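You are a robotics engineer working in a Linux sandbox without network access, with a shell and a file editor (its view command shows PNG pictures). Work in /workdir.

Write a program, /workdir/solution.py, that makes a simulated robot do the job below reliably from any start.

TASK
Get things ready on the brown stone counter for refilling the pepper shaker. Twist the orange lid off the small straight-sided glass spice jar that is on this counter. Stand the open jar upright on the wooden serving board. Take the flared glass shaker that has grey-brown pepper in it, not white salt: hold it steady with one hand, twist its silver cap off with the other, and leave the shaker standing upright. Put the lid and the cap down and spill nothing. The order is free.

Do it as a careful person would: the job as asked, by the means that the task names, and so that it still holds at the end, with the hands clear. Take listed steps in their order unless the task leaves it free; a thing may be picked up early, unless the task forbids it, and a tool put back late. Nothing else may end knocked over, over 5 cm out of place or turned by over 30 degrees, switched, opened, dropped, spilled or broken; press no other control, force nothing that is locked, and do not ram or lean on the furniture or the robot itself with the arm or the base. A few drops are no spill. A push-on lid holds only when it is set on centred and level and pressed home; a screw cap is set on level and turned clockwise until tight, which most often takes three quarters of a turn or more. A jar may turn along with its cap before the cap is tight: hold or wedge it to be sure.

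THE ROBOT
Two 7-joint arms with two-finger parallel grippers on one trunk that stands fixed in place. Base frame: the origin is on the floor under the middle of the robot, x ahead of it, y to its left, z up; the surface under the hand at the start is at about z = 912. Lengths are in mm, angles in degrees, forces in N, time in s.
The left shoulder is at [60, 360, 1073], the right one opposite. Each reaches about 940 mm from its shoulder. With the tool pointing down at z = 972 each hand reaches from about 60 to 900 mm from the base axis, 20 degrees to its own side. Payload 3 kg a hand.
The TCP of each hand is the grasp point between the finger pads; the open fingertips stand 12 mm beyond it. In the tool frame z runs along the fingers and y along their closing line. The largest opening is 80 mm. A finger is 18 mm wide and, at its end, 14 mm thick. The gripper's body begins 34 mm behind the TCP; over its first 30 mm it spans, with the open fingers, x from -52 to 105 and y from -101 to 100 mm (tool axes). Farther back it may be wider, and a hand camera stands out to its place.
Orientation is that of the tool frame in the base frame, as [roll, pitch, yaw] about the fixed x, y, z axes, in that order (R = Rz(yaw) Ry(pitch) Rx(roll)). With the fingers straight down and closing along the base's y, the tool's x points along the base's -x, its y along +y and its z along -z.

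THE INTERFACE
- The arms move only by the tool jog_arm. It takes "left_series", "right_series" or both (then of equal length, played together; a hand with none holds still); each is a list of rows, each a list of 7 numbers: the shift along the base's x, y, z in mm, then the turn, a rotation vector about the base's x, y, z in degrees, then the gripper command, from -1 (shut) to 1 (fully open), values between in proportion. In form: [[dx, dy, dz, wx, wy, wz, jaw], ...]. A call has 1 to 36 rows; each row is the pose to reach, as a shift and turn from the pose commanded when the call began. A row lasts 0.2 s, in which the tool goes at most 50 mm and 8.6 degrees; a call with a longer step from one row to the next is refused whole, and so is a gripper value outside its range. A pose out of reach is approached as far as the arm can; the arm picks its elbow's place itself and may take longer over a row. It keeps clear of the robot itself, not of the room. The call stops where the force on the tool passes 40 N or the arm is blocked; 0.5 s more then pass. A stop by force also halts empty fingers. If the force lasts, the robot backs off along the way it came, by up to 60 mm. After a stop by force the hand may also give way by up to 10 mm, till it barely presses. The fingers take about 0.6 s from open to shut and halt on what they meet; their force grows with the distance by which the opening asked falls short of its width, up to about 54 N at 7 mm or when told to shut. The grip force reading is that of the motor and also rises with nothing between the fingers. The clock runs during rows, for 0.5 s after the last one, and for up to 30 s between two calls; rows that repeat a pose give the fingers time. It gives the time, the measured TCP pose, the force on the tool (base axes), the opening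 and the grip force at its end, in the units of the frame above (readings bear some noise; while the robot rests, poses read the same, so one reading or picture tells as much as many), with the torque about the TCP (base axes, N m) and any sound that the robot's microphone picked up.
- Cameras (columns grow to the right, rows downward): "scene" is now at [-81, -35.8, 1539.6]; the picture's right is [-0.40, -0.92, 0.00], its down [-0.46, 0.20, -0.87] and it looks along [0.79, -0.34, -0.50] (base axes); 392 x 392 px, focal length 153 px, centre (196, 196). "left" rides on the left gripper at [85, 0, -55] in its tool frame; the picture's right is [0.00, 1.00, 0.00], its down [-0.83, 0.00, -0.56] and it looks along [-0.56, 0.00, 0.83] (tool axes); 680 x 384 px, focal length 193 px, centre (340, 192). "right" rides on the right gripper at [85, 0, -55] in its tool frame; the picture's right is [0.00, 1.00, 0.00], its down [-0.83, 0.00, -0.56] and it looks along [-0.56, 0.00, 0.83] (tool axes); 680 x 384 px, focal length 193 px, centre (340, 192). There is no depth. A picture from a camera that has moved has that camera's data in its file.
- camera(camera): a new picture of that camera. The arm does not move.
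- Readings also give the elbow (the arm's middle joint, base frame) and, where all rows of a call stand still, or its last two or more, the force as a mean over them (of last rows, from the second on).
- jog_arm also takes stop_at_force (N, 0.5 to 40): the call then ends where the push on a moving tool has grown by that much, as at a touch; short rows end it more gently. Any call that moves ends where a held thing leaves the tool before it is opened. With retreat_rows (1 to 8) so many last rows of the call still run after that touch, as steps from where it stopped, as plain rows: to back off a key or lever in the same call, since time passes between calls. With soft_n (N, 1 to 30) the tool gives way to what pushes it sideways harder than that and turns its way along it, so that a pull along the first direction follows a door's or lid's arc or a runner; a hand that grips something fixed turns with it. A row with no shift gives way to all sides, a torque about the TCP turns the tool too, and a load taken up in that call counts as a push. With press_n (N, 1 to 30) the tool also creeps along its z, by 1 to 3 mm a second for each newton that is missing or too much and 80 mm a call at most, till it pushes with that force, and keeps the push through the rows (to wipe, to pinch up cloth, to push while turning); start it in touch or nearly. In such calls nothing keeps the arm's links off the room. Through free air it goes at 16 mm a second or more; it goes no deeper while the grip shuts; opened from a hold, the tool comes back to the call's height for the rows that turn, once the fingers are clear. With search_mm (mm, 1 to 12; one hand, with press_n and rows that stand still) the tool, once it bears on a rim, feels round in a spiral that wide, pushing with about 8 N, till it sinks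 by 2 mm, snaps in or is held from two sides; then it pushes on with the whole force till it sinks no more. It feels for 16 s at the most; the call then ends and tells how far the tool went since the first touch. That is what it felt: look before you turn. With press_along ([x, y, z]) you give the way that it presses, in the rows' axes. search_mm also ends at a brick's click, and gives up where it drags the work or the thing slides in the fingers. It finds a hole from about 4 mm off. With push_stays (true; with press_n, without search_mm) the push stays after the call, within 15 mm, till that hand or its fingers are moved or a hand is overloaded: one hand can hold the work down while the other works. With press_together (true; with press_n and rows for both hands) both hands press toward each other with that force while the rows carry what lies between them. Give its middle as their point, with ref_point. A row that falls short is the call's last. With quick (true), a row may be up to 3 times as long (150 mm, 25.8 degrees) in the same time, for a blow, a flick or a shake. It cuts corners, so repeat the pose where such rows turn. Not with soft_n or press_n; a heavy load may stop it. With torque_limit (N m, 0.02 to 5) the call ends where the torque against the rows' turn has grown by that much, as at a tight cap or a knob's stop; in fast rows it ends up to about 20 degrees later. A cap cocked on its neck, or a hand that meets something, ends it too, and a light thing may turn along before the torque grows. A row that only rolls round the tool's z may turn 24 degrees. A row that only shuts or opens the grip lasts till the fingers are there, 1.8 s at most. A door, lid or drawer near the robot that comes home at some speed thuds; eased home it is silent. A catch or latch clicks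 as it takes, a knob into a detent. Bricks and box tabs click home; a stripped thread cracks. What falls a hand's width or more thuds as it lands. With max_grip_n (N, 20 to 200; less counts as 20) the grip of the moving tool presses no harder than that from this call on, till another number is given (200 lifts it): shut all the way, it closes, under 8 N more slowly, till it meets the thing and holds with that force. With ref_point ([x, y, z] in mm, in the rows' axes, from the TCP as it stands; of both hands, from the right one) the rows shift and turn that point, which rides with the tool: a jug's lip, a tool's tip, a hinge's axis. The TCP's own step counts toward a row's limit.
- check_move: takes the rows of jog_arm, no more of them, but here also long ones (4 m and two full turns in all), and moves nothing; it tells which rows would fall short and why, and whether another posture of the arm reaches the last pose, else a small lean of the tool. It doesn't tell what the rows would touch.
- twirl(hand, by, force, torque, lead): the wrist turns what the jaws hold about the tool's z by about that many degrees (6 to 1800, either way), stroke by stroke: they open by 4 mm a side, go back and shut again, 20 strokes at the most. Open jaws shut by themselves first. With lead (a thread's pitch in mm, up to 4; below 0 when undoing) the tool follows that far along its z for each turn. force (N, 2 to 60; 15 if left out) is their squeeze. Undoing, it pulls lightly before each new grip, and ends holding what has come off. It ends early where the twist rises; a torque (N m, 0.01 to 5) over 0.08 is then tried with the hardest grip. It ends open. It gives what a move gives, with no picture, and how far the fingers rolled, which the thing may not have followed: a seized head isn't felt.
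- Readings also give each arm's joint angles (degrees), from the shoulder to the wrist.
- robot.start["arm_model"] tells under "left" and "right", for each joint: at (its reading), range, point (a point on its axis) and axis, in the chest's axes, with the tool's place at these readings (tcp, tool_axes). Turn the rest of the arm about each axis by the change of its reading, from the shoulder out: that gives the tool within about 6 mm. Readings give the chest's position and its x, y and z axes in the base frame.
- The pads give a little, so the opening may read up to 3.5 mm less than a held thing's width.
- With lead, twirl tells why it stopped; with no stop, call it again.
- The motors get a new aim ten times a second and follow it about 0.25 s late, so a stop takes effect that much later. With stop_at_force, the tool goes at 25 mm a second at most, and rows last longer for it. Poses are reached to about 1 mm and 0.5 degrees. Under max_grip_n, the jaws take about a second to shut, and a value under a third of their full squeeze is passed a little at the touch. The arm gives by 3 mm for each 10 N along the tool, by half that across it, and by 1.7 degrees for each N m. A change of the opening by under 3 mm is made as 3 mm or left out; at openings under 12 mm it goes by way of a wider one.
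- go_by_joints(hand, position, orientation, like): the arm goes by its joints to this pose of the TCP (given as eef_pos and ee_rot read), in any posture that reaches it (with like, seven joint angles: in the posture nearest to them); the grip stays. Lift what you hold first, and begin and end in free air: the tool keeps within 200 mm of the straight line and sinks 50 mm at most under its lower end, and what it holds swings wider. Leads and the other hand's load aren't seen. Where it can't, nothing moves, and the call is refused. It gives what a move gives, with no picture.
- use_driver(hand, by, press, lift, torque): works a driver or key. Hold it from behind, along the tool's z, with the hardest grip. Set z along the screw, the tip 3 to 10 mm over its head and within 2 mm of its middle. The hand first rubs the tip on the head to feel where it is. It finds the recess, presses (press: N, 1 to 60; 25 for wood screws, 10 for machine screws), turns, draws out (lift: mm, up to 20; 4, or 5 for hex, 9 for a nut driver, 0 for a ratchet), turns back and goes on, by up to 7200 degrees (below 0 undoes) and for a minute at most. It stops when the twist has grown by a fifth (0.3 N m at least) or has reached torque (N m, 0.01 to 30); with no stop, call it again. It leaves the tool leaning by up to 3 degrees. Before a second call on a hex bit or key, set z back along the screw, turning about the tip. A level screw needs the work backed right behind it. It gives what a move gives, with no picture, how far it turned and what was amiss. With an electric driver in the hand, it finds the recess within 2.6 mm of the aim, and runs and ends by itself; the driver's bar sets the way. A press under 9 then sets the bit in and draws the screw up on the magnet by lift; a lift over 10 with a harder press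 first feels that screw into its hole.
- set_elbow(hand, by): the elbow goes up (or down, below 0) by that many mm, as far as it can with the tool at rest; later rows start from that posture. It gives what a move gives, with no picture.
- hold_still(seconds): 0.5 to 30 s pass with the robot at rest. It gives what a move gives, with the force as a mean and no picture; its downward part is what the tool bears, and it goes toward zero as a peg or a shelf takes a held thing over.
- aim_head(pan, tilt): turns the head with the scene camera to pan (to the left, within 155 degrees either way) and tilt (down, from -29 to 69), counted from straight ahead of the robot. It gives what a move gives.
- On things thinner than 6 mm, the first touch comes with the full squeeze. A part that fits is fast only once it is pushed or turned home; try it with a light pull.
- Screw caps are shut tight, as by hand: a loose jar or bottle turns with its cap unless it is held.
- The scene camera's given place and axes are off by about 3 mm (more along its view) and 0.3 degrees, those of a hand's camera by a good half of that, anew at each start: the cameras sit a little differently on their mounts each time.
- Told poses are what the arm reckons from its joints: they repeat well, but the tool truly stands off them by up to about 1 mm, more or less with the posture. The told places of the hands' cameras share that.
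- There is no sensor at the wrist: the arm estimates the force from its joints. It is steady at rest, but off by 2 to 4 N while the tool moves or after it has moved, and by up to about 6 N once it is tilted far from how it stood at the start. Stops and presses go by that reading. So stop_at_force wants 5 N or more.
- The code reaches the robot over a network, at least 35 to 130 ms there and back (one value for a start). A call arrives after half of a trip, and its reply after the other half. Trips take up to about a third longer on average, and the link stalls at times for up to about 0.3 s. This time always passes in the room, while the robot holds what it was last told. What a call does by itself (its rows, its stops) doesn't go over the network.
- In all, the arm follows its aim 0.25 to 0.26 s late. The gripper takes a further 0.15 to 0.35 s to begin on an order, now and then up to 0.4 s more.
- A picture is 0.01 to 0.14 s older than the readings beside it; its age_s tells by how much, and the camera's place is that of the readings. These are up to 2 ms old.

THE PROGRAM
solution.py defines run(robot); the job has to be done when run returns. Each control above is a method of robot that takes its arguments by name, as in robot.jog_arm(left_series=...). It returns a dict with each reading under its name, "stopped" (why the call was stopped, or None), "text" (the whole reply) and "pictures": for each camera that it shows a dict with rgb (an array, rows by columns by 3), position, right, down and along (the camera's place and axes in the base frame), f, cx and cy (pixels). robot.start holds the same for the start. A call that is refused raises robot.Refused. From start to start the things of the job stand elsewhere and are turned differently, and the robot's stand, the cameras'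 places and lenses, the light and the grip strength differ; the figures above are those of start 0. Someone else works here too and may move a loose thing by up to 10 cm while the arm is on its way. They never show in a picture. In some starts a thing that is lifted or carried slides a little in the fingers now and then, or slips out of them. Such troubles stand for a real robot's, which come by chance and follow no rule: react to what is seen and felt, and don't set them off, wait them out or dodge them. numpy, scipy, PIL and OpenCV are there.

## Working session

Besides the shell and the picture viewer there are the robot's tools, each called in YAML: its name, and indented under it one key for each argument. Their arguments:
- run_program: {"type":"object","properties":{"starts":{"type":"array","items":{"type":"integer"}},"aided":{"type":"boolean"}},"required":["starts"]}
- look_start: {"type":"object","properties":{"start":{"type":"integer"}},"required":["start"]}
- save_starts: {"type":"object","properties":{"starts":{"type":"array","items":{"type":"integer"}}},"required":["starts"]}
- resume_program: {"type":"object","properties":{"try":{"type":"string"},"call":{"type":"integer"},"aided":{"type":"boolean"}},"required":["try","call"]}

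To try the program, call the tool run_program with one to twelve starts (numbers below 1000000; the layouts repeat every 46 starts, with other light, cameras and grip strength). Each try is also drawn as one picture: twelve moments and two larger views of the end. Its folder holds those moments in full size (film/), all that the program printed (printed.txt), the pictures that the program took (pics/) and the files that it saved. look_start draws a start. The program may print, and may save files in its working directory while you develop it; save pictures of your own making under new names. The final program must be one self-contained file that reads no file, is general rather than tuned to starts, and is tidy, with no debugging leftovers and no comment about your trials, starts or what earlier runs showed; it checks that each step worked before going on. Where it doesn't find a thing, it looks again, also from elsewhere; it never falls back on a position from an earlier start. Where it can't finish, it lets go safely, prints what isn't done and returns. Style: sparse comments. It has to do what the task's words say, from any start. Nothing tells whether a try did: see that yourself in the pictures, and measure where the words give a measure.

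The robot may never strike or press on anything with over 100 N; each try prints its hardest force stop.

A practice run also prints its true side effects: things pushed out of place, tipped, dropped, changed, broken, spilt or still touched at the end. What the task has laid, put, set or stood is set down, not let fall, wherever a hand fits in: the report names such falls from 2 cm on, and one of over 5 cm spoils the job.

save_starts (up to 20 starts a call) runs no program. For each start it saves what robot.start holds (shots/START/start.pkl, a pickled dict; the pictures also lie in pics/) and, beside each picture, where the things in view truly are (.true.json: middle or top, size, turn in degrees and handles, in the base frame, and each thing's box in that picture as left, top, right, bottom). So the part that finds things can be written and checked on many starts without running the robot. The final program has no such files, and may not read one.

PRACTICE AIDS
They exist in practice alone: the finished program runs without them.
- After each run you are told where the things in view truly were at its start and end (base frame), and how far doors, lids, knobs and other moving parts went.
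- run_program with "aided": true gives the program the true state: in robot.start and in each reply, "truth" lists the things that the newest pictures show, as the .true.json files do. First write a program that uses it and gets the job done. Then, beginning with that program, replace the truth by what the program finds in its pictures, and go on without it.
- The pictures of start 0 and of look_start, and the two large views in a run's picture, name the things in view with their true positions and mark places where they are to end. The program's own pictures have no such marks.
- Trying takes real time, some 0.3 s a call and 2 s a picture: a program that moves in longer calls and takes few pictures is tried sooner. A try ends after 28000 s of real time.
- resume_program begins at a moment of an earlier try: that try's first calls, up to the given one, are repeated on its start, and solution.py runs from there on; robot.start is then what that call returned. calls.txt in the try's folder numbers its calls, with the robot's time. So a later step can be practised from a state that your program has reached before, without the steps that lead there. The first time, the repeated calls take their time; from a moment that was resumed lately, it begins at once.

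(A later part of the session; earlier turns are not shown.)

run_program:
  starts: [141,171,172,173,174,178,149,150,152,154,155,160]
  aided: false

```text
start 141: the program ran to its end; ended at 536 s after 359 calls; force stops 0; side effects: none; picture: runs/030_start141/film.png
truly, at the start (base frame, mm): spice jar middle [573.0, -162.0, 962.0], turned 7.0 degrees; wooden serving board middle [654.0, -365.0, 922.0], turned 126.0 degrees; pepper shaker middle [650.0, -617.0, 961.0], turned 16.0 degrees; lid middle [573.0, -162.0, 1006.0], turned 7.0 degrees; stone counter spray trigger middle [581.0, -578.0, 1123.0], turned to -0.0 degrees (shut 0.0, open 24.0); stone counter spray bottle middle [540.0, -583.0, 1034.0], turned -172.0 degrees; salt shaker cap middle [625.0, -285.0, 1027.0], turned 125.0 degrees; blue sponge middle [379.0, -697.0, 991.0]; kettle whistle cap middle [800.0, 77.0, 1045.0], turned to -0.0 degrees (shut 0.0, open 70.0); salt shaker middle [625.0, -285.0, 981.0], turned 125.0 degrees; blue sponge middle [359.0, -708.0, 961.0]; clear plastic tub middle [355.0, -700.0, 962.0], turned -88.0 degrees
truly, at the end (base frame, mm): spice jar middle [610.0, -365.0, 982.0], turned 77.0 degrees; wooden serving board middle [654.0, -365.0, 922.0], turned 126.0 degrees; pepper shaker middle [525.0, -469.0, 961.0], turned -138.0 degrees; stone counter spray trigger middle [581.0, -578.0, 1123.0], turned to -0.0 degrees (shut 0.0, open 24.0); salt shaker cap middle [625.0, -285.0, 1027.0], turned 125.0 degrees; stone counter spray bottle middle [540.0, -583.0, 1034.0], turned -172.0 degrees; tealight middle [676.0, -441.0, 944.0], turned 125.0 degrees; glass tealight holder middle [676.0, -441.0, 945.0], turned 125.0 degrees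; black serving spoon middle [905.0, -356.0, 1098.0], turned -169.0 degrees; tealight middle [705.0, -383.0, 943.0], turned -165.0 degrees; glass tealight holder middle [705.0, -383.0, 945.0], turned 125.0 degrees; salt shaker middle [625.0, -285.0, 981.0], turned 125.0 degrees; cream silicone spatula middle [912.0, -305.0, 1075.0], turned -147.0 degrees; black nylon turner middle [938.0, -390.0, 1079.0], turned -155.0 degrees; lid middle [606.0, -126.0, 921.0], turned -34.0 degrees; grey turner middle [971.0, -397.0, 1086.0], turned -155.0 degrees
truly, parts that move: stone counter spray trigger turns from 0 (shut) to 24 (open) degrees: -0 at the start, -0 to -0 on the way, -0 at the end; kettle whistle cap turns from 0 (shut) to 70 (open) degrees: -0 at the start, -0 to -0 on the way, -0 at the end; right front knob turns from 0 (shut) to 300 (open) degrees: 0 at the start, 0 to 0 on the way, 0 at the end; right rear knob turns from 0 (shut) to 300 (open) degrees: 0 at the start, 0 to 0 on the way, 0 at the end; warming zone knob turns from 0 (shut) to 300 (open) degrees: 0 at the start, 0 to 0 on the way, 0 at the end; top counter drawer slides from 0 (shut) to 420 (open) mm: 0 at the start, 0 to 0 on the way, 0 at the end; pepper mill top turns from 0 (shut) to 360 (open) degrees: 0 at the start, 0 to 0 on the way, 0 at the end
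Done: both are open, and the jar stands on the board.

start 171: the program ran to its end; ended at 468 s after 340 calls; force stops 0; side effects: none; picture: runs/030_start171/film.png
truly, at the start (base frame, mm): spice jar middle [397.0, -230.0, 962.0], turned -117.0 degrees; wooden serving board middle [554.0, -355.0, 922.0], turned 89.0 degrees; pepper shaker middle [413.0, -323.0, 961.0], turned 139.0 degrees; pepper shaker cap middle [413.0, -323.0, 1007.0], turned 139.0 degrees; lid middle [397.0, -230.0, 1006.0], turned -117.0 degrees; stone counter spray trigger middle [531.0, -578.0, 1123.0], turned to -0.0 degrees (shut 0.0, open 24.0); stone counter spray bottle middle [490.0, -583.0, 1034.0], turned -172.0 degrees; salt shaker cap middle [579.0, -274.0, 1027.0], turned 88.0 degrees; tealight middle [525.0, -429.0, 944.0], turned 88.0 degrees; glass tealight holder middle [525.0, -429.0, 945.0], turned 88.0 degrees; salt shaker middle [579.0, -274.0, 981.0], turned 88.0 degrees; tealight middle [584.0, -400.0, 943.0], turned 158.0 degrees; glass tealight holder middle [584.0, -400.0, 945.0], turned 88.0 degrees; blue sponge middle [329.0, -697.0, 991.0]; kettle whistle cap middle [750.0, 77.0, 1045.0], turned to -0.0 degrees (shut 0.0, open 70.0); blue sponge middle [309.0, -708.0, 961.0]
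truly, at the end (base frame, mm): spice jar middle [521.0, -341.0, 982.0], turned -72.0 degrees; wooden serving board middle [554.0, -355.0, 922.0], turned 89.0 degrees; pepper shaker middle [480.0, -145.0, 961.0], turned 144.0 degrees; stone counter spray trigger middle [531.0, -578.0, 1123.0], turned to -0.0 degrees (shut 0.0, open 24.0); salt shaker cap middle [579.0, -274.0, 1027.0], turned 88.0 degrees; stone counter spray bottle middle [490.0, -583.0, 1034.0], turned -172.0 degrees; tealight middle [584.0, -400.0, 943.0], turned 158.0 degrees; tealight middle [525.0, -429.0, 944.0], turned 88.0 degrees; glass tealight holder middle [584.0, -400.0, 945.0], turned 88.0 degrees; glass tealight holder middle [525.0, -429.0, 945.0], turned 88.0 degrees; black serving spoon middle [814.0, -246.0, 1098.0], turned -169.0 degrees; lid middle [555.0, -115.0, 921.0], turned -155.0 degrees; salt shaker middle [579.0, -274.0, 981.0], turned 88.0 degrees; black nylon turner middle [847.0, -280.0, 1079.0], turned -155.0 degrees; grey turner middle [880.0, -287.0, 1086.0], turned -155.0 degrees; cream silicone spatula middle [821.0, -195.0, 1075.0], turned -147.0 degrees
truly, parts that move: stone counter spray trigger turns from 0 (shut) to 24 (open) degrees: -0 at the start, -0 to -0 on the way, -0 at the end; kettle whistle cap turns from 0 (shut) to 70 (open) degrees: -0 at the start, -0 to -0 on the way, -0 at the end; top counter drawer slides from 0 (shut) to 420 (open) mm: 0 at the start, 0 to 0 on the way, 0 at the end
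Done: both are open, and the jar stands on the board.

start 172: the program ran to its end; ended at 574 s after 439 calls; force stops 0; side effects: none; picture: runs/030_start172/film.png
truly, at the start (base frame, mm): spice jar middle [579.0, -396.0, 962.0], turned 107.0 degrees; wooden serving board middle [618.0, -164.0, 922.0], turned -15.0 degrees; pepper shaker middle [640.0, -550.0, 961.0], turned -10.0 degrees; stone counter spray bottle middle [490.0, -583.0, 1034.0], turned -172.0 degrees; lid middle [579.0, -396.0, 1006.0], turned 107.0 degrees; blue sponge middle [329.0, -697.0, 991.0]; tealight middle [554.0, -117.0, 944.0], turned -17.0 degrees; glass tealight holder middle [554.0, -117.0, 945.0], turned -17.0 degrees; blue sponge middle [309.0, -708.0, 961.0]; pepper shaker cap middle [640.0, -550.0, 1007.0], turned -10.0 degrees; clear plastic tub middle [305.0, -700.0, 962.0], turned -88.0 degrees; salt shaker cap middle [690.0, -209.0, 1027.0], turned -17.0 degrees; blue sponge middle [325.0, -694.0, 931.0]; kettle whistle cap middle [750.0, 77.0, 1045.0], turned to -0.0 degrees (shut 0.0, open 70.0); tealight middle [567.0, -182.0, 943.0], turned 53.0 degrees; glass tealight holder middle [567.0, -182.0, 945.0], turned -17.0 degrees
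truly, at the end (base frame, mm): spice jar middle [510.0, -155.0, 982.0], turned 107.0 degrees; wooden serving board middle [618.0, -164.0, 922.0], turned -15.0 degrees; pepper shaker middle [636.0, -530.0, 961.0], turned -15.0 degrees; stone counter spray trigger middle [531.0, -578.0, 1123.0], turned to -0.0 degrees (shut 0.0, open 24.0); stone counter spray bottle middle [490.0, -583.0, 1034.0], turned -172.0 degrees; tealight middle [554.0, -117.0, 944.0], turned -17.0 degrees; glass tealight holder middle [554.0, -117.0, 945.0], turned -17.0 degrees; tealight middle [567.0, -182.0, 943.0], turned 53.0 degrees; glass tealight holder middle [567.0, -182.0, 945.0], turned -17.0 degrees; black serving spoon middle [855.0, -298.0, 1098.0], turned -169.0 degrees; salt shaker cap middle [690.0, -209.0, 1027.0], turned -17.0 degrees; pepper shaker cap middle [735.0, -434.0, 919.0], turned -53.0 degrees; lid middle [710.0, -345.0, 921.0], turned -5.0 degrees; blue sponge middle [329.0, -697.0, 991.0]; black nylon turner middle [888.0, -332.0, 1079.0], turned -155.0 degrees; salt shaker middle [690.0, -209.0, 981.0], turned -17.0 degrees
truly, parts that move: kettle whistle cap turns from 0 (shut) to 70 (open) degrees: -0 at the start, -0 to -0 on the way, -0 at the end; stone counter spray trigger turns from 0 (shut) to 24 (open) degrees: -0 at the start, -0 to -0 on the way, -0 at the end; right front knob turns from 0 (shut) to 300 (open) degrees: 0 at the start, 0 to 0 on the way, 0 at the end; top counter drawer slides from 0 (shut) to 420 (open) mm: 0 at the start, 0 to 0 on the way, 0 at the end; cookbook back half turns from 172 (shut) to 0 (open) degrees: -0 at the start, -0 to -0 on the way, -0 at the end; pepper mill top turns from 0 (shut) to 360 (open) degrees: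 0 at the start, 0 to 0 on the way, 0 at the end; right page weight turns from 0 (shut) to 250 (open) degrees: -0 at the start, -0 to -0 on the way, -0 at the end
Done: both are open, and the jar stands on the board.

start 173: the program ran to its end; ended at 802 s after 665 calls; force stops 0; side effects: none; picture: runs/030_start173/film.png
truly, at the start (base frame, mm): spice jar middle [515.0, -57.0, 962.0], turned 120.0 degrees; wooden serving board middle [485.0, -279.0, 922.0], turned 104.0 degrees; pepper shaker middle [585.0, -552.0, 961.0], turned 33.0 degrees; stone counter spray trigger middle [481.0, -578.0, 1123.0], turned to -0.0 degrees (shut 0.0, open 24.0); stone counter spray bottle middle [440.0, -583.0, 1034.0], turned -172.0 degrees; lid middle [515.0, -57.0, 1006.0], turned 120.0 degrees; pepper shaker cap middle [585.0, -552.0, 1007.0], turned 33.0 degrees; salt shaker cap middle [489.0, -194.0, 1027.0], turned 102.0 degrees; kettle whistle cap middle [700.0, 77.0, 1045.0], turned to -0.0 degrees (shut 0.0, open 70.0); salt shaker middle [489.0, -194.0, 981.0], turned 102.0 degrees; blue sponge middle [279.0, -697.0, 991.0]; tealight middle [475.0, -358.0, 944.0], turned 102.0 degrees; glass tealight holder middle [475.0, -358.0, 945.0], turned 102.0 degrees; blue sponge middle [259.0, -708.0, 961.0]; kettle lid middle [700.0, 200.0, 1062.0], turned -90.0 degrees; clear plastic tub middle [255.0, -700.0, 962.0], turned -88.0 degrees
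truly, at the end (base frame, mm): spice jar middle [451.0, -280.0, 982.0], turned 165.0 degrees; wooden serving board middle [485.0, -279.0, 922.0], turned 104.0 degrees; pepper shaker middle [584.0, -538.0, 961.0], turned 21.0 degrees; stone counter spray trigger middle [481.0, -578.0, 1123.0], turned to -0.0 degrees (shut 0.0, open 24.0); salt shaker middle [489.0, -194.0, 981.0], turned 102.0 degrees; salt shaker cap middle [489.0, -194.0, 1027.0], turned 102.0 degrees; stone counter spray bottle middle [440.0, -583.0, 1034.0], turned -172.0 degrees; tealight middle [475.0, -358.0, 944.0], turned 102.0 degrees; glass tealight holder middle [475.0, -358.0, 945.0], turned 102.0 degrees; tealight middle [525.0, -315.0, 943.0], turned 172.0 degrees; glass tealight holder middle [525.0, -315.0, 945.0], turned 102.0 degrees; black serving spoon middle [805.0, -294.0, 1098.0], turned -169.0 degrees; pepper shaker cap middle [669.0, -490.0, 919.0], turned 8.0 degrees; lid middle [664.0, -405.0, 921.0], turned 60.0 degrees; black nylon turner middle [838.0, -328.0, 1079.0], turned -155.0 degrees; blue sponge middle [279.0, -697.0, 991.0]
truly, parts that move: stone counter spray trigger turns from 0 (shut) to 24 (open) degrees: -0 at the start, -0 to -0 on the way, -0 at the end; kettle whistle cap turns from 0 (shut) to 70 (open) degrees: -0 at the start, -0 to -0 on the way, -0 at the end; top counter drawer slides from 0 (shut) to 420 (open) mm: 0 at the start, 0 to 0 on the way, 0 at the end; right front knob turns from 0 (shut) to 300 (open) degrees: 0 at the start, 0 to 0 on the way, 0 at the end; pepper mill top turns from 0 (shut) to 360 (open) degrees: 0 at the start, 0 to 0 on the way, 0 at the end
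Done: both are open, and the jar stands on the board.

start 174: the program ran to its end; ended at 602 s after 446 calls; force stops 0; side effects: none; picture: runs/030_start174/film.png
truly, at the start (base frame, mm): spice jar middle [413.0, -45.0, 962.0], turned -41.0 degrees; wooden serving board middle [578.0, -222.0, 922.0], turned -157.0 degrees; pepper shaker middle [599.0, -496.0, 961.0], turned 122.0 degrees; stone counter spray trigger middle [531.0, -578.0, 1123.0], turned to -0.0 degrees (shut 0.0, open 24.0); lid middle [413.0, -45.0, 1006.0], turned -41.0 degrees; stone counter spray bottle middle [490.0, -583.0, 1034.0], turned -172.0 degrees; salt shaker cap middle [494.0, -231.0, 1027.0], turned -159.0 degrees; blue sponge middle [329.0, -697.0, 991.0]; pepper shaker cap middle [599.0, -496.0, 1007.0], turned 122.0 degrees; salt shaker middle [494.0, -231.0, 981.0], turned -159.0 degrees; blue sponge middle [309.0, -708.0, 961.0]; clear plastic tub middle [305.0, -700.0, 962.0], turned -88.0 degrees; blue sponge middle [325.0, -694.0, 931.0]; tealight middle [608.0, -176.0, 943.0], turned -89.0 degrees; glass tealight holder middle [608.0, -176.0, 945.0], turned -159.0 degrees; kettle whistle cap middle [750.0, 77.0, 1045.0], turned to -0.0 degrees (shut 0.0, open 70.0)
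truly, at the end (base frame, mm): spice jar middle [585.0, -239.0, 982.0], turned -29.0 degrees; wooden serving board middle [578.0, -222.0, 922.0], turned -157.0 degrees; pepper shaker middle [599.0, -494.0, 961.0], turned 125.0 degrees; stone counter spray trigger middle [531.0, -578.0, 1123.0], turned to -0.0 degrees (shut 0.0, open 24.0); salt shaker middle [494.0, -231.0, 981.0], turned -159.0 degrees; stone counter spray bottle middle [490.0, -583.0, 1034.0], turned -172.0 degrees; salt shaker cap middle [494.0, -231.0, 1027.0], turned -159.0 degrees; lid middle [552.0, -64.0, 921.0], turned -171.0 degrees; tealight middle [608.0, -176.0, 943.0], turned -89.0 degrees; glass tealight holder middle [608.0, -176.0, 945.0], turned -159.0 degrees; pepper shaker cap middle [694.0, -348.0, 919.0], turned 65.0 degrees; blue sponge middle [329.0, -697.0, 991.0]; tealight middle [657.0, -219.0, 944.0], turned -159.0 degrees; black serving spoon middle [855.0, -212.0, 1098.0], turned -169.0 degrees; glass tealight holder middle [657.0, -219.0, 945.0], turned -159.0 degrees; blue sponge middle [309.0, -708.0, 961.0]
truly, parts that move: stone counter spray trigger turns from 0 (shut) to 24 (open) degrees: -0 at the start, -0 to -0 on the way, -0 at the end; kettle whistle cap turns from 0 (shut) to 70 (open) degrees: -0 at the start, -0 to -0 on the way, -0 at the end; top counter drawer slides from 0 (shut) to 420 (open) mm: 0 at the start, 0 to 0 on the way, 0 at the end; pepper mill top turns from 0 (shut) to 360 (open) degrees: 0 at the start, 0 to 0 on the way, 0 at the end; cookbook back half turns from 172 (shut) to 0 (open) degrees: -0 at the start, -0 to -0 on the way, -0 at the end
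Done: both are open, and the jar stands on the board.

start 178: the program ran to its end; ended at 536 s after 360 calls; force stops 0; side effects: none; picture: runs/030_start178/film.png
truly, at the start (base frame, mm): spice jar middle [508.0, -45.0, 962.0], turned 69.0 degrees; wooden serving board middle [715.0, -348.0, 922.0], turned -75.0 degrees; pepper shaker middle [528.0, -691.0, 961.0], turned -79.0 degrees; stone counter spray trigger middle [581.0, -578.0, 1123.0], turned to -0.0 degrees (shut 0.0, open 24.0); stone counter spray bottle middle [540.0, -584.0, 1034.0], turned -172.0 degrees; lid middle [508.0, -45.0, 1006.0], turned 69.0 degrees; pepper shaker cap middle [528.0, -691.0, 1007.0], turned -79.0 degrees; blue sponge middle [379.0, -697.0, 991.0]; salt shaker cap middle [712.0, -433.0, 1027.0], turned -77.0 degrees; blue sponge middle [359.0, -708.0, 961.0]; clear plastic tub middle [355.0, -700.0, 962.0], turned -88.0 degrees; salt shaker middle [712.0, -433.0, 981.0], turned -77.0 degrees; blue sponge middle [375.0, -694.0, 931.0]; tealight middle [674.0, -313.0, 943.0], turned -7.0 degrees; glass tealight holder middle [674.0, -313.0, 945.0], turned -77.0 degrees; tealight middle [723.0, -269.0, 944.0], turned -77.0 degrees
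truly, at the end (base frame, mm): spice jar middle [655.0, -251.0, 982.0], turned 75.0 degrees; wooden serving board middle [715.0, -348.0, 922.0], turned -75.0 degrees; pepper shaker middle [410.0, -551.0, 961.0], turned -134.0 degrees; stone counter spray trigger middle [581.0, -578.0, 1123.0], turned to -0.0 degrees (shut 0.0, open 24.0); salt shaker cap middle [712.0, -433.0, 1027.0], turned -77.0 degrees; stone counter spray bottle middle [540.0, -584.0, 1034.0], turned -172.0 degrees; salt shaker middle [712.0, -433.0, 981.0], turned -77.0 degrees; black serving spoon middle [905.0, -347.0, 1098.0], turned -169.0 degrees; tealight middle [674.0, -313.0, 943.0], turned -7.0 degrees; glass tealight holder middle [674.0, -313.0, 945.0], turned -77.0 degrees; cream silicone spatula middle [911.0, -296.0, 1075.0], turned -147.0 degrees; pepper shaker cap middle [305.0, -540.0, 919.0], turned 56.0 degrees; black nylon turner middle [938.0, -381.0, 1079.0], turned -155.0 degrees; tealight middle [723.0, -269.0, 944.0], turned -77.0 degrees; glass tealight holder middle [723.0, -269.0, 945.0], turned -77.0 degrees; lid middle [600.0, -120.0, 921.0], turned 39.0 degrees
truly, parts that move: stone counter spray trigger turns from 0 (shut) to 24 (open) degrees: -0 at the start, -0 to -0 on the way, -0 at the end; kettle whistle cap turns from 0 (shut) to 70 (open) degrees: -0 at the start, -0 to -0 on the way, -0 at the end; right front knob turns from 0 (shut) to 300 (open) degrees: 0 at the start, 0 to 0 on the way, 0 at the end; right rear knob turns from 0 (shut) to 300 (open) degrees: 0 at the start, 0 to 0 on the way, 0 at the end; top counter drawer slides from 0 (shut) to 420 (open) mm: 0 at the start, 0 to 0 on the way, 0 at the end; cookbook back half turns from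 172 (shut) to 0 (open) degrees: -0 at the start, -0 to -0 on the way, -0 at the end; pepper mill top turns from 0 (shut) to 360 (open) degrees: 0 at the start, 0 to 0 on the way, 0 at the end
Done: both are open, and the jar stands on the board.

start 149: the program ran to its end; ended at 480 s after 345 calls; force stops 0; side effects: none; picture: runs/030_start149/film.png
truly, at the start (base frame, mm): spice jar middle [435.0, -195.0, 962.0], turned -146.0 degrees; wooden serving board middle [625.0, -214.0, 922.0], turned 105.0 degrees; pepper shaker middle [373.0, -551.0, 961.0], turned 54.0 degrees; pepper shaker cap middle [373.0, -551.0, 1007.0], turned 54.0 degrees; stone counter spray trigger middle [531.0, -578.0, 1123.0], turned to -0.0 degrees (shut 0.0, open 24.0); stone counter spray bottle middle [490.0, -583.0, 1034.0], turned -172.0 degrees; salt shaker cap middle [627.0, -129.0, 1027.0], turned 104.0 degrees; blue sponge middle [329.0, -697.0, 991.0]; kettle whistle cap middle [750.0, 77.0, 1045.0], turned to -0.0 degrees (shut 0.0, open 70.0); salt shaker middle [627.0, -129.0, 981.0], turned 104.0 degrees; lid middle [435.0, -195.0, 1006.0], turned -146.0 degrees; blue sponge middle [309.0, -708.0, 961.0]; clear plastic tub middle [305.0, -700.0, 962.0], turned -88.0 degrees; blue sponge middle [325.0, -694.0, 931.0]; kettle lid middle [750.0, 200.0, 1062.0], turned -90.0 degrees; steel whisk middle [872.0, -167.0, 1069.0], turned -155.0 degrees
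truly, at the end (base frame, mm): spice jar middle [590.0, -210.0, 982.0], turned -91.0 degrees; wooden serving board middle [625.0, -214.0, 922.0], turned 105.0 degrees; pepper shaker middle [434.0, -479.0, 961.0], turned 8.0 degrees; stone counter spray trigger middle [531.0, -578.0, 1123.0], turned to -0.0 degrees (shut 0.0, open 24.0); stone counter spray bottle middle [490.0, -583.0, 1034.0], turned -172.0 degrees; lid middle [555.0, -430.0, 921.0], turned 141.0 degrees; pepper shaker cap middle [670.0, -425.0, 919.0], turned -44.0 degrees; black serving spoon middle [828.0, -246.0, 1098.0], turned -169.0 degrees; tealight middle [618.0, -293.0, 944.0], turned 104.0 degrees; glass tealight holder middle [618.0, -293.0, 945.0], turned 104.0 degrees; black nylon turner middle [861.0, -280.0, 1079.0], turned -155.0 degrees; tealight middle [667.0, -249.0, 943.0], turned 174.0 degrees; glass tealight holder middle [667.0, -249.0, 945.0], turned 104.0 degrees; cream silicone spatula middle [835.0, -195.0, 1075.0], turned -147.0 degrees; grey turner middle [894.0, -287.0, 1086.0], turned -155.0 degrees; salt shaker middle [627.0, -129.0, 981.0], turned 104.0 degrees
truly, parts that move: stone counter spray trigger turns from 0 (shut) to 24 (open) degrees: -0 at the start, -0 to -0 on the way, -0 at the end; kettle whistle cap turns from 0 (shut) to 70 (open) degrees: -0 at the start, -0 to -0 on the way, -0 at the end; right front knob turns from 0 (shut) to 300 (open) degrees: 0 at the start, 0 to 0 on the way, 0 at the end; top counter drawer slides from 0 (shut) to 420 (open) mm: 0 at the start, 0 to 0 on the way, 0 at the end; cookbook back half turns from 172 (shut) to 0 (open) degrees: -0 at the start, -0 to -0 on the way, -0 at the end
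Done: both are open, and the jar stands on the board.

start 150: the program ran to its end; ended at 539 s after 361 calls; force stops 0; side effects: none; picture: runs/030_start150/film.png
truly, at the start (base frame, mm): spice jar middle [354.0, -328.0, 962.0], turned 83.0 degrees; wooden serving board middle [563.0, -260.0, 922.0], turned -118.0 degrees; pepper shaker middle [389.0, -525.0, 961.0], turned -112.0 degrees; stone counter spray trigger middle [481.0, -628.0, 1123.0], turned to -0.0 degrees (shut 0.0, open 24.0); pepper shaker cap middle [389.0, -525.0, 1007.0], turned -112.0 degrees; stone counter spray bottle middle [440.0, -633.0, 1034.0], turned -172.0 degrees; kettle whistle cap middle [700.0, 27.0, 1045.0], turned to -0.0 degrees (shut 0.0, open 70.0); tealight middle [557.0, -206.0, 943.0], turned -50.0 degrees; glass tealight holder middle [557.0, -206.0, 945.0], turned -120.0 degrees; salt shaker cap middle [503.0, -320.0, 1027.0], turned -120.0 degrees; tealight middle [623.0, -208.0, 944.0], turned -120.0 degrees; glass tealight holder middle [623.0, -208.0, 945.0], turned -120.0 degrees; lid middle [354.0, -328.0, 1006.0], turned 83.0 degrees; kettle lid middle [700.0, 150.0, 1062.0], turned -90.0 degrees; blue sponge middle [279.0, -747.0, 991.0]; salt shaker middle [503.0, -320.0, 981.0], turned -120.0 degrees
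truly, at the end (base frame, mm): spice jar middle [520.0, -249.0, 982.0], turned 163.0 degrees; wooden serving board middle [563.0, -260.0, 922.0], turned -118.0 degrees; pepper shaker middle [390.0, -525.0, 961.0], turned -162.0 degrees; stone counter spray trigger middle [481.0, -628.0, 1123.0], turned to -0.0 degrees (shut 0.0, open 24.0); stone counter spray bottle middle [440.0, -633.0, 1034.0], turned -172.0 degrees; salt shaker cap middle [503.0, -320.0, 1027.0], turned -120.0 degrees; salt shaker middle [503.0, -320.0, 981.0], turned -120.0 degrees; lid middle [556.0, -490.0, 921.0], turned 3.0 degrees; tealight middle [557.0, -206.0, 943.0], turned -50.0 degrees; glass tealight holder middle [557.0, -206.0, 945.0], turned -120.0 degrees; black serving spoon middle [805.0, -338.0, 1098.0], turned -169.0 degrees; pepper shaker cap middle [654.0, -429.0, 919.0], turned 173.0 degrees; black nylon turner middle [838.0, -372.0, 1079.0], turned -155.0 degrees; cream silicone spatula middle [811.0, -287.0, 1075.0], turned -147.0 degrees; tealight middle [623.0, -208.0, 944.0], turned -120.0 degrees; glass tealight holder middle [623.0, -208.0, 945.0], turned -120.0 degrees
truly, parts that move: stone counter spray trigger turns from 0 (shut) to 24 (open) degrees: -0 at the start, -0 to -0 on the way, -0 at the end; kettle whistle cap turns from 0 (shut) to 70 (open) degrees: -0 at the start, -0 to -0 on the way, -0 at the end; top counter drawer slides from 0 (shut) to 420 (open) mm: 0 at the start, 0 to 0 on the way, 0 at the end; right front knob turns from 0 (shut) to 300 (open) degrees: 0 at the start, 0 to 0 on the way, 0 at the end; right rear knob turns from 0 (shut) to 300 (open) degrees: 0 at the start, 0 to 0 on the way, 0 at the end
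Done: both are open, and the jar stands on the board.

start 152: the program ran to its end; ended at 476 s after 340 calls; force stops 0; side effects: none; picture: runs/030_start152/film.png
truly, at the start (base frame, mm): spice jar middle [396.0, -267.0, 962.0], turned 173.0 degrees; wooden serving board middle [599.0, -353.0, 922.0], turned 74.0 degrees; pepper shaker middle [409.0, -498.0, 961.0], turned 167.0 degrees; stone counter spray trigger middle [481.0, -578.0, 1123.0], turned to -0.0 degrees (shut 0.0, open 24.0); pepper shaker cap middle [409.0, -498.0, 1007.0], turned 167.0 degrees; stone counter spray bottle middle [440.0, -583.0, 1034.0], turned -172.0 degrees; lid middle [396.0, -267.0, 1006.0], turned 173.0 degrees; kettle whistle cap middle [700.0, 77.0, 1045.0], turned to -0.0 degrees (shut 0.0, open 70.0); tealight middle [551.0, -416.0, 944.0], turned 72.0 degrees; glass tealight holder middle [551.0, -416.0, 945.0], turned 72.0 degrees; blue sponge middle [279.0, -697.0, 991.0]; kettle lid middle [700.0, 200.0, 1062.0], turned -90.0 degrees; salt shaker cap middle [645.0, -282.0, 1027.0], turned 72.0 degrees; tealight middle [616.0, -405.0, 943.0], turned 142.0 degrees; glass tealight holder middle [616.0, -405.0, 945.0], turned 72.0 degrees; stovetop kettle middle [700.0, 182.0, 1050.0], turned -90.0 degrees
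truly, at the end (base frame, mm): spice jar middle [569.0, -334.0, 982.0], turned -178.0 degrees; wooden serving board middle [599.0, -353.0, 922.0], turned 74.0 degrees; pepper shaker middle [400.0, -474.0, 961.0], turned 168.0 degrees; stone counter spray trigger middle [481.0, -578.0, 1123.0], turned to -0.0 degrees (shut 0.0, open 24.0); lid middle [506.0, -131.0, 921.0], turned 127.0 degrees; stone counter spray bottle middle [440.0, -583.0, 1034.0], turned -172.0 degrees; salt shaker cap middle [645.0, -282.0, 1027.0], turned 72.0 degrees; tealight middle [551.0, -416.0, 944.0], turned 72.0 degrees; glass tealight holder middle [551.0, -416.0, 945.0], turned 72.0 degrees; tealight middle [616.0, -405.0, 943.0], turned 142.0 degrees; glass tealight holder middle [616.0, -405.0, 945.0], turned 72.0 degrees; black serving spoon middle [805.0, -305.0, 1098.0], turned -169.0 degrees; salt shaker middle [645.0, -282.0, 981.0], turned 72.0 degrees; black nylon turner middle [838.0, -339.0, 1079.0], turned -155.0 degrees; cream silicone spatula middle [812.0, -254.0, 1075.0], turned -147.0 degrees; pepper shaker cap middle [604.0, -106.0, 919.0], turned 170.0 degrees
truly, parts that move: stone counter spray trigger turns from 0 (shut) to 24 (open) degrees: -0 at the start, -0 to -0 on the way, -0 at the end; kettle whistle cap turns from 0 (shut) to 70 (open) degrees: -0 at the start, -0 to -0 on the way, -0 at the end; top counter drawer slides from 0 (shut) to 420 (open) mm: 0 at the start, 0 to 0 on the way, 0 at the end; right front knob turns from 0 (shut) to 300 (open) degrees: 0 at the start, 0 to 0 on the way, 0 at the end; right page weight turns from 0 (shut) to 250 (open) degrees: -0 at the start, -0 to -0 on the way, -0 at the end; cookbook back half turns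 from 172 (shut) to 0 (open) degrees: -0 at the start, -0 to -0 on the way, -0 at the end
Done: both are open, and the jar stands on the board.

start 154: the program ran to its end; ended at 459 s after 335 calls; force stops 0; side effects: none; picture: runs/030_start154/film.png
truly, at the start (base frame, mm): spice jar middle [405.0, -47.0, 962.0], turned 121.0 degrees; wooden serving board middle [688.0, -220.0, 922.0], turned -88.0 degrees; pepper shaker middle [393.0, -164.0, 961.0], turned -88.0 degrees; kettle whistle cap middle [750.0, 77.0, 1045.0], turned to -0.0 degrees (shut 0.0, open 70.0); kettle lid middle [750.0, 200.0, 1062.0], turned -90.0 degrees; stovetop kettle middle [750.0, 182.0, 1050.0], turned -90.0 degrees; stone counter spray trigger middle [531.0, -578.0, 1123.0], turned to -0.0 degrees (shut 0.0, open 24.0); pepper shaker cap middle [393.0, -164.0, 1007.0], turned -88.0 degrees; salt shaker cap middle [666.0, -302.0, 1027.0], turned -90.0 degrees; right rear knob middle [927.0, 124.0, 1127.0], turned to 0.0 degrees (shut 0.0, open 300.0); right front knob middle [927.0, 51.0, 1127.0], turned to 0.0 degrees (shut 0.0, open 300.0); warming zone knob middle [927.0, 197.0, 1127.0], turned to 0.0 degrees (shut 0.0, open 300.0); stone counter spray bottle middle [490.0, -583.0, 1034.0], turned -172.0 degrees; lid middle [405.0, -47.0, 1006.0], turned 121.0 degrees; salt shaker middle [666.0, -302.0, 981.0], turned -90.0 degrees; steel whisk middle [846.0, -167.0, 1069.0], turned -155.0 degrees
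truly, at the end (base frame, mm): spice jar middle [640.0, -110.0, 982.0], turned 80.0 degrees; wooden serving board middle [688.0, -220.0, 922.0], turned -88.0 degrees; pepper shaker middle [489.0, -180.0, 961.0], turned -88.0 degrees; stone counter spray trigger middle [531.0, -578.0, 1123.0], turned to -0.0 degrees (shut 0.0, open 24.0); salt shaker cap middle [666.0, -302.0, 1027.0], turned -90.0 degrees; stone counter spray bottle middle [490.0, -583.0, 1034.0], turned -172.0 degrees; lid middle [430.0, -425.0, 921.0], turned -1.0 degrees; pepper shaker cap middle [490.0, -365.0, 919.0], turned -125.0 degrees; black serving spoon middle [802.0, -246.0, 1098.0], turned -169.0 degrees; salt shaker middle [666.0, -302.0, 981.0], turned -90.0 degrees; black nylon turner middle [835.0, -280.0, 1079.0], turned -155.0 degrees; grey turner middle [868.0, -287.0, 1086.0], turned -155.0 degrees; cream silicone spatula middle [809.0, -195.0, 1075.0], turned -147.0 degrees; wooden turner middle [891.0, -282.0, 1081.0], turned -155.0 degrees; steel whisk middle [846.0, -167.0, 1069.0], turned -155.0 degrees; dark brown spatula middle [828.0, -174.0, 1074.0], turned -99.0 degrees
truly, parts that move: kettle whistle cap turns from 0 (shut) to 70 (open) degrees: -0 at the start, -0 to -0 on the way, -0 at the end; stone counter spray trigger turns from 0 (shut) to 24 (open) degrees: -0 at the start, -0 to -0 on the way, -0 at the end; right rear knob turns from 0 (shut) to 300 (open) degrees: 0 at the start, 0 to 0 on the way, 0 at the end; right front knob turns from 0 (shut) to 300 (open) degrees: 0 at the start, 0 to 0 on the way, 0 at the end; warming zone knob turns from 0 (shut) to 300 (open) degrees: 0 at the start, 0 to 0 on the way, 0 at the end; plus ten seconds key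 slides from 0 (shut) to 2 (open) mm: -0 at the start, -0 to -0 on the way, -0 at the end; top counter drawer slides from 0 (shut) to 420 (open) mm: 0 at the start, 0 to 0 on the way, 0 at the end; cookbook back half turns from 172 (shut) to 0 (open) degrees: -0 at the start, -0 to -0 on the way, -0 at the end
Done: both are open, and the jar stands on the board.

start 155: the program ran to its end; ended at 526 s after 356 calls; force stops 0; side effects: none; picture: runs/030_start155/film.png
truly, at the start (base frame, mm): spice jar middle [463.0, -299.0, 962.0], turned 20.0 degrees; wooden serving board middle [724.0, -220.0, 922.0], turned -88.0 degrees; pepper shaker middle [644.0, -490.0, 961.0], turned -176.0 degrees; stone counter spray trigger middle [581.0, -578.0, 1123.0], turned to -0.0 degrees (shut 0.0, open 24.0); stone counter spray bottle middle [540.0, -583.0, 1034.0], turned -172.0 degrees; pepper shaker cap middle [644.0, -490.0, 1007.0], turned -176.0 degrees; lid middle [463.0, -299.0, 1006.0], turned 20.0 degrees; blue sponge middle [379.0, -697.0, 991.0]; blue sponge middle [359.0, -708.0, 961.0]; clear plastic tub middle [355.0, -700.0, 962.0], turned -88.0 degrees; blue sponge middle [375.0, -694.0, 931.0]; salt shaker cap middle [702.0, -302.0, 1027.0], turned -90.0 degrees; kettle whistle cap middle [800.0, 77.0, 1045.0], turned to -0.0 degrees (shut 0.0, open 70.0); salt shaker middle [702.0, -302.0, 981.0], turned -90.0 degrees; tealight middle [692.0, -176.0, 943.0], turned -20.0 degrees; paper towel roll middle [448.0, -910.0, 1082.0], turned -90.0 degrees
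truly, at the end (base frame, mm): spice jar middle [679.0, -115.0, 982.0], turned 25.0 degrees; wooden serving board middle [724.0, -220.0, 922.0], turned -89.0 degrees; pepper shaker middle [634.0, -476.0, 961.0], turned -131.0 degrees; stone counter spray trigger middle [581.0, -578.0, 1123.0], turned to -0.0 degrees (shut 0.0, open 24.0); salt shaker cap middle [702.0, -302.0, 1027.0], turned -90.0 degrees; stone counter spray bottle middle [540.0, -583.0, 1034.0], turned -172.0 degrees; black serving spoon middle [838.0, -246.0, 1098.0], turned -169.0 degrees; salt shaker middle [702.0, -302.0, 981.0], turned -90.0 degrees; pepper shaker cap middle [746.0, -446.0, 919.0], turned 165.0 degrees; lid middle [560.0, -81.0, 921.0], turned 76.0 degrees; black nylon turner middle [871.0, -280.0, 1079.0], turned -155.0 degrees; grey turner middle [904.0, -287.0, 1086.0], turned -155.0 degrees; cream silicone spatula middle [845.0, -195.0, 1075.0], turned -147.0 degrees; wooden turner middle [927.0, -282.0, 1081.0], turned -155.0 degrees; red silicone spoon middle [945.0, -263.0, 1075.0], turned -132.0 degrees; steel whisk middle [882.0, -167.0, 1069.0], turned -155.0 degrees
truly, parts that move: stone counter spray trigger turns from 0 (shut) to 24 (open) degrees: -0 at the start, -0 to -0 on the way, -0 at the end; kettle whistle cap turns from 0 (shut) to 70 (open) degrees: -0 at the start, -0 to -0 on the way, -0 at the end; top counter drawer slides from 0 (shut) to 420 (open) mm: 0 at the start, 0 to 0 on the way, 0 at the end; pepper mill top turns from 0 (shut) to 360 (open) degrees: 0 at the start, 0 to 0 on the way, 0 at the end
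Done: both are open, and the jar stands on the board.

start 160: the program ran to its end; ended at 460 s after 337 calls; force stops 0; side effects: none; picture: runs/030_start160/film.png
truly, at the start (base frame, mm): spice jar middle [511.0, -53.0, 962.0], turned 71.0 degrees; wooden serving board middle [741.0, -252.0, 922.0], turned -89.0 degrees; pepper shaker middle [598.0, -255.0, 961.0], turned -103.0 degrees; stone counter spray trigger middle [531.0, -578.0, 1123.0], turned to -0.0 degrees (shut 0.0, open 24.0); kettle whistle cap middle [750.0, 77.0, 1045.0], turned to -0.0 degrees (shut 0.0, open 70.0); lid middle [511.0, -53.0, 1006.0], turned 71.0 degrees; kettle lid middle [750.0, 200.0, 1062.0], turned -90.0 degrees; stovetop kettle middle [750.0, 182.0, 1050.0], turned -90.0 degrees; pepper shaker cap middle [598.0, -255.0, 1007.0], turned -103.0 degrees; stone counter spray bottle middle [490.0, -583.0, 1034.0], turned -172.0 degrees; salt shaker cap middle [719.0, -334.0, 1027.0], turned -90.0 degrees; right front knob middle [927.0, 51.0, 1127.0], turned to 0.0 degrees (shut 0.0, open 300.0); right rear knob middle [927.0, 124.0, 1127.0], turned to 0.0 degrees (shut 0.0, open 300.0); salt shaker middle [719.0, -334.0, 981.0], turned -90.0 degrees; warming zone knob middle [927.0, 197.0, 1127.0], turned to 0.0 degrees (shut 0.0, open 300.0); steel whisk middle [899.0, -199.0, 1069.0], turned -155.0 degrees
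truly, at the end (base frame, mm): spice jar middle [700.0, -144.0, 982.0], turned 76.0 degrees; wooden serving board middle [741.0, -252.0, 922.0], turned -89.0 degrees; pepper shaker middle [586.0, -265.0, 961.0], turned -102.0 degrees; stone counter spray trigger middle [531.0, -578.0, 1123.0], turned to -0.0 degrees (shut 0.0, open 24.0); salt shaker cap middle [719.0, -334.0, 1027.0], turned -90.0 degrees; stone counter spray bottle middle [490.0, -583.0, 1034.0], turned -172.0 degrees; pepper shaker cap middle [430.0, -419.0, 919.0], turned 165.0 degrees; lid middle [500.0, -375.0, 921.0], turned 19.0 degrees; salt shaker middle [719.0, -334.0, 981.0], turned -90.0 degrees; black serving spoon middle [855.0, -278.0, 1098.0], turned -169.0 degrees; black nylon turner middle [888.0, -312.0, 1079.0], turned -155.0 degrees; cream silicone spatula middle [861.0, -227.0, 1075.0], turned -147.0 degrees; grey turner middle [921.0, -319.0, 1086.0], turned -155.0 degrees; tealight middle [709.0, -208.0, 943.0], turned -20.0 degrees; glass tealight holder middle [709.0, -208.0, 945.0], turned -90.0 degrees; wooden turner middle [944.0, -314.0, 1081.0], turned -155.0 degrees
truly, parts that move: stone counter spray trigger turns from 0 (shut) to 24 (open) degrees: -0 at the start, -0 to -0 on the way, -0 at the end; kettle whistle cap turns from 0 (shut) to 70 (open) degrees: -0 at the start, -0 to -0 on the way, -0 at the end; right front knob turns from 0 (shut) to 300 (open) degrees: 0 at the start, 0 to 0 on the way, 0 at the end; right rear knob turns from 0 (shut) to 300 (open) degrees: 0 at the start, 0 to 0 on the way, 0 at the end; warming zone knob turns from 0 (shut) to 300 (open) degrees: 0 at the start, 0 to 0 on the way, 0 at the end; top counter drawer slides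 from 0 (shut) to 420 (open) mm: 0 at the start, 0 to 0 on the way, 0 at the end; cookbook back half turns from 172 (shut) to 0 (open) degrees: -0 at the start, -0 to -0 on the way, -0 at the end; right page weight turns from 0 (shut) to 250 (open) degrees: -0 at the start, -0 to -0 on the way, -0 at the end
Done: both are open, and the jar stands on the board.
```

```bash
cd /workdir; for s in 172 173 174; do echo "== $s"; grep -E "^== (search|attend|shift|carry)|STOP|TROUBLE|UNSEEN" runs/030_start$s/log.txt | sed -E 's/ F \[[^]]*\] swing [-0-9]+//; s/STOP stopped in row [0-9]+ \(right hand\): /STOP /' | cut -c1-120 | grep -v "== carry"; done
```

```text
== 172
== attend spice jar
== shift spice jar
86 t 93.8 R [419.5, -209.9, 991.7] yaw 0 w 41.0 g 52.7 | w 80.2 STOP the force on the tool changed by as much as was ask
120 t 180.5 R [709.7, -345.1, 932.8] yaw 60 w 38.0 g 51.6 | w 41.4 STOP the force on the tool changed by as much as was 
== shift open spice jar
136 t 218.2 R [510.4, -155.1, 1005.9] yaw -30 w 41.4 g 52.7 | w 80.2 STOP the force on the tool changed by as much as wa
== attend pepper shaker
== shift pepper shaker
225 t 315.1 R [419.2, -209.9, 1010.3] yaw -15 w 40.3 g 52.7 | w 80.2 STOP the force on the tool changed by as much as wa
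== search pepper shaker
310 t 387.3 R [419.3, -209.6, 1009.9] yaw 15 w 40.7 g 52.2 | w 80.2 STOP the force on the tool changed by as much as was
344 t 474.7 R [734.9, -434.8, 925.1] yaw 120 w 40.7 g 53.0 | w 55.1 STOP the force on the tool changed by as much as was
== shift open pepper shaker
363 t 522.5 R [635.0, -530.2, 1007.8] yaw -15 w 33.4 g 51.9 | w 80.2 STOP the force on the tool changed by as much as wa
== 173
== attend spice jar
== shift spice jar
83 t 85.5 R [515.3, -56.7, 999.0] yaw 30 w 38.8 g 55.5 | w 80.2 STOP the force on the tool changed by as much as was ask
== search spice jar
172 t 178.9 R [359.5, -275.1, 992.1] yaw 15 w 42.2 g 55.8 | w 80.2 STOP the force on the tool changed by as much as was 
206 t 265.0 R [664.2, -405.1, 926.3] yaw 120 w 38.4 g 56.8 | w 41.0 STOP the force on the tool changed by as much as was
== shift open spice jar
223 t 307.1 R [450.5, -279.8, 1008.8] yaw 30 w 41.0 g 57.0 | w 80.2 STOP the force on the tool changed by as much as was
== attend pepper shaker
== shift pepper shaker
== search pepper shaker
== search pepper shaker
== search pepper shaker
536 t 604.9 R [362.7, -305.0, 1010.2] yaw -15 w 40.7 g 56.6 | w 80.2 STOP the force on the tool changed by as much as wa
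573 t 695.1 R [669.5, -490.2, 925.6] yaw 120 w 40.7 g 56.6 | w 55.1 STOP the force on the tool changed by as much as was
== shift open pepper shaker
594 t 748.7 R [585.6, -539.8, 1012.2] yaw -30 w 33.4 g 52.1 | w 80.2 STOP the force on the tool changed by as much as wa
== 174
== attend spice jar
== shift spice jar
84 t 89.9 R [410.8, -160.3, 991.8] yaw 0 w 41.8 g 44.7 | w 80.2 STOP the force on the tool changed by as much as was ask
116 t 171.6 R [549.5, -64.9, 927.3] yaw 90 w 37.6 g 44.9 | w 42.2 STOP the force on the tool changed by as much as was a
== shift open spice jar
136 t 219.9 R [585.5, -239.9, 1013.5] yaw 30 w 42.2 g 43.9 | w 80.2 STOP the force on the tool changed by as much as was
== attend pepper shaker
== shift pepper shaker
226 t 321.4 R [416.9, -160.2, 1009.8] yaw 0 w 40.7 g 45.2 | w 80.2 STOP the force on the tool changed by as much as was 
262 t 414.7 R [694.8, -349.7, 926.1] yaw 120 w 40.3 g 45.0 | w 55.9 STOP the force on the tool changed by as much as was
== shift open pepper shaker
278 t 453.6 R [425.3, -366.7, 1016.3] yaw 0 w 33.8 g 44.9 | w 79.8 STOP the force on the tool changed by as much as was 
279 t 454.7 R [424.8, -366.2, 1016.1] yaw 0 w 33.8 g 45.4 | w 79.8 STOP the force on the tool changed by as much as was 
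== search open pepper shaker
374 t 552.8 R [599.7, -494.6, 1004.2] yaw 0 w 33.8 g 45.0 | w 79.8 STOP the force on the tool changed by as much as was 
```

```bash
cd /workdir; python - <<'E'
import numpy as np
R=[(141,654,-365,126,610,-365),(171,554,-355,89,521,-341),(172,618,-164,-15,510,-155),(173,485,-279,104,451,-280),(174,578,-222,-157,585,-239),(178,715,-348,-75,655,-251),(149,625,-214,105,590,-210),(150,563,-260,-118,520,-249),(152,599,-353,74,569,-334),(154,688,-220,-88,640,-110),(155,724,-220,-89,679,-115),(160,741,-252,-89,700,-144)]
for s,x,y,a,jx,jy in R:
    c,sn=np.cos(np.radians(a)),np.sin(np.radians(a)); d=np.array([jx-x,jy-y]); u=d@[c,sn]; v=d@[-sn,c]
    print(s, 'foot inside by %.0f'%min(145-abs(u)-21.5,81-abs(v)-21.5), end='; ')
E
```

```text
141 foot inside by 24; 171 foot inside by 26; 172 foot inside by 17; 173 foot inside by 26; 174 foot inside by 41; 178 foot inside by 14; 149 foot inside by 27; 150 foot inside by 16; 152 foot inside by 25; 154 foot inside by 12; 155 foot inside by 16; 160 foot inside by 15; 
```

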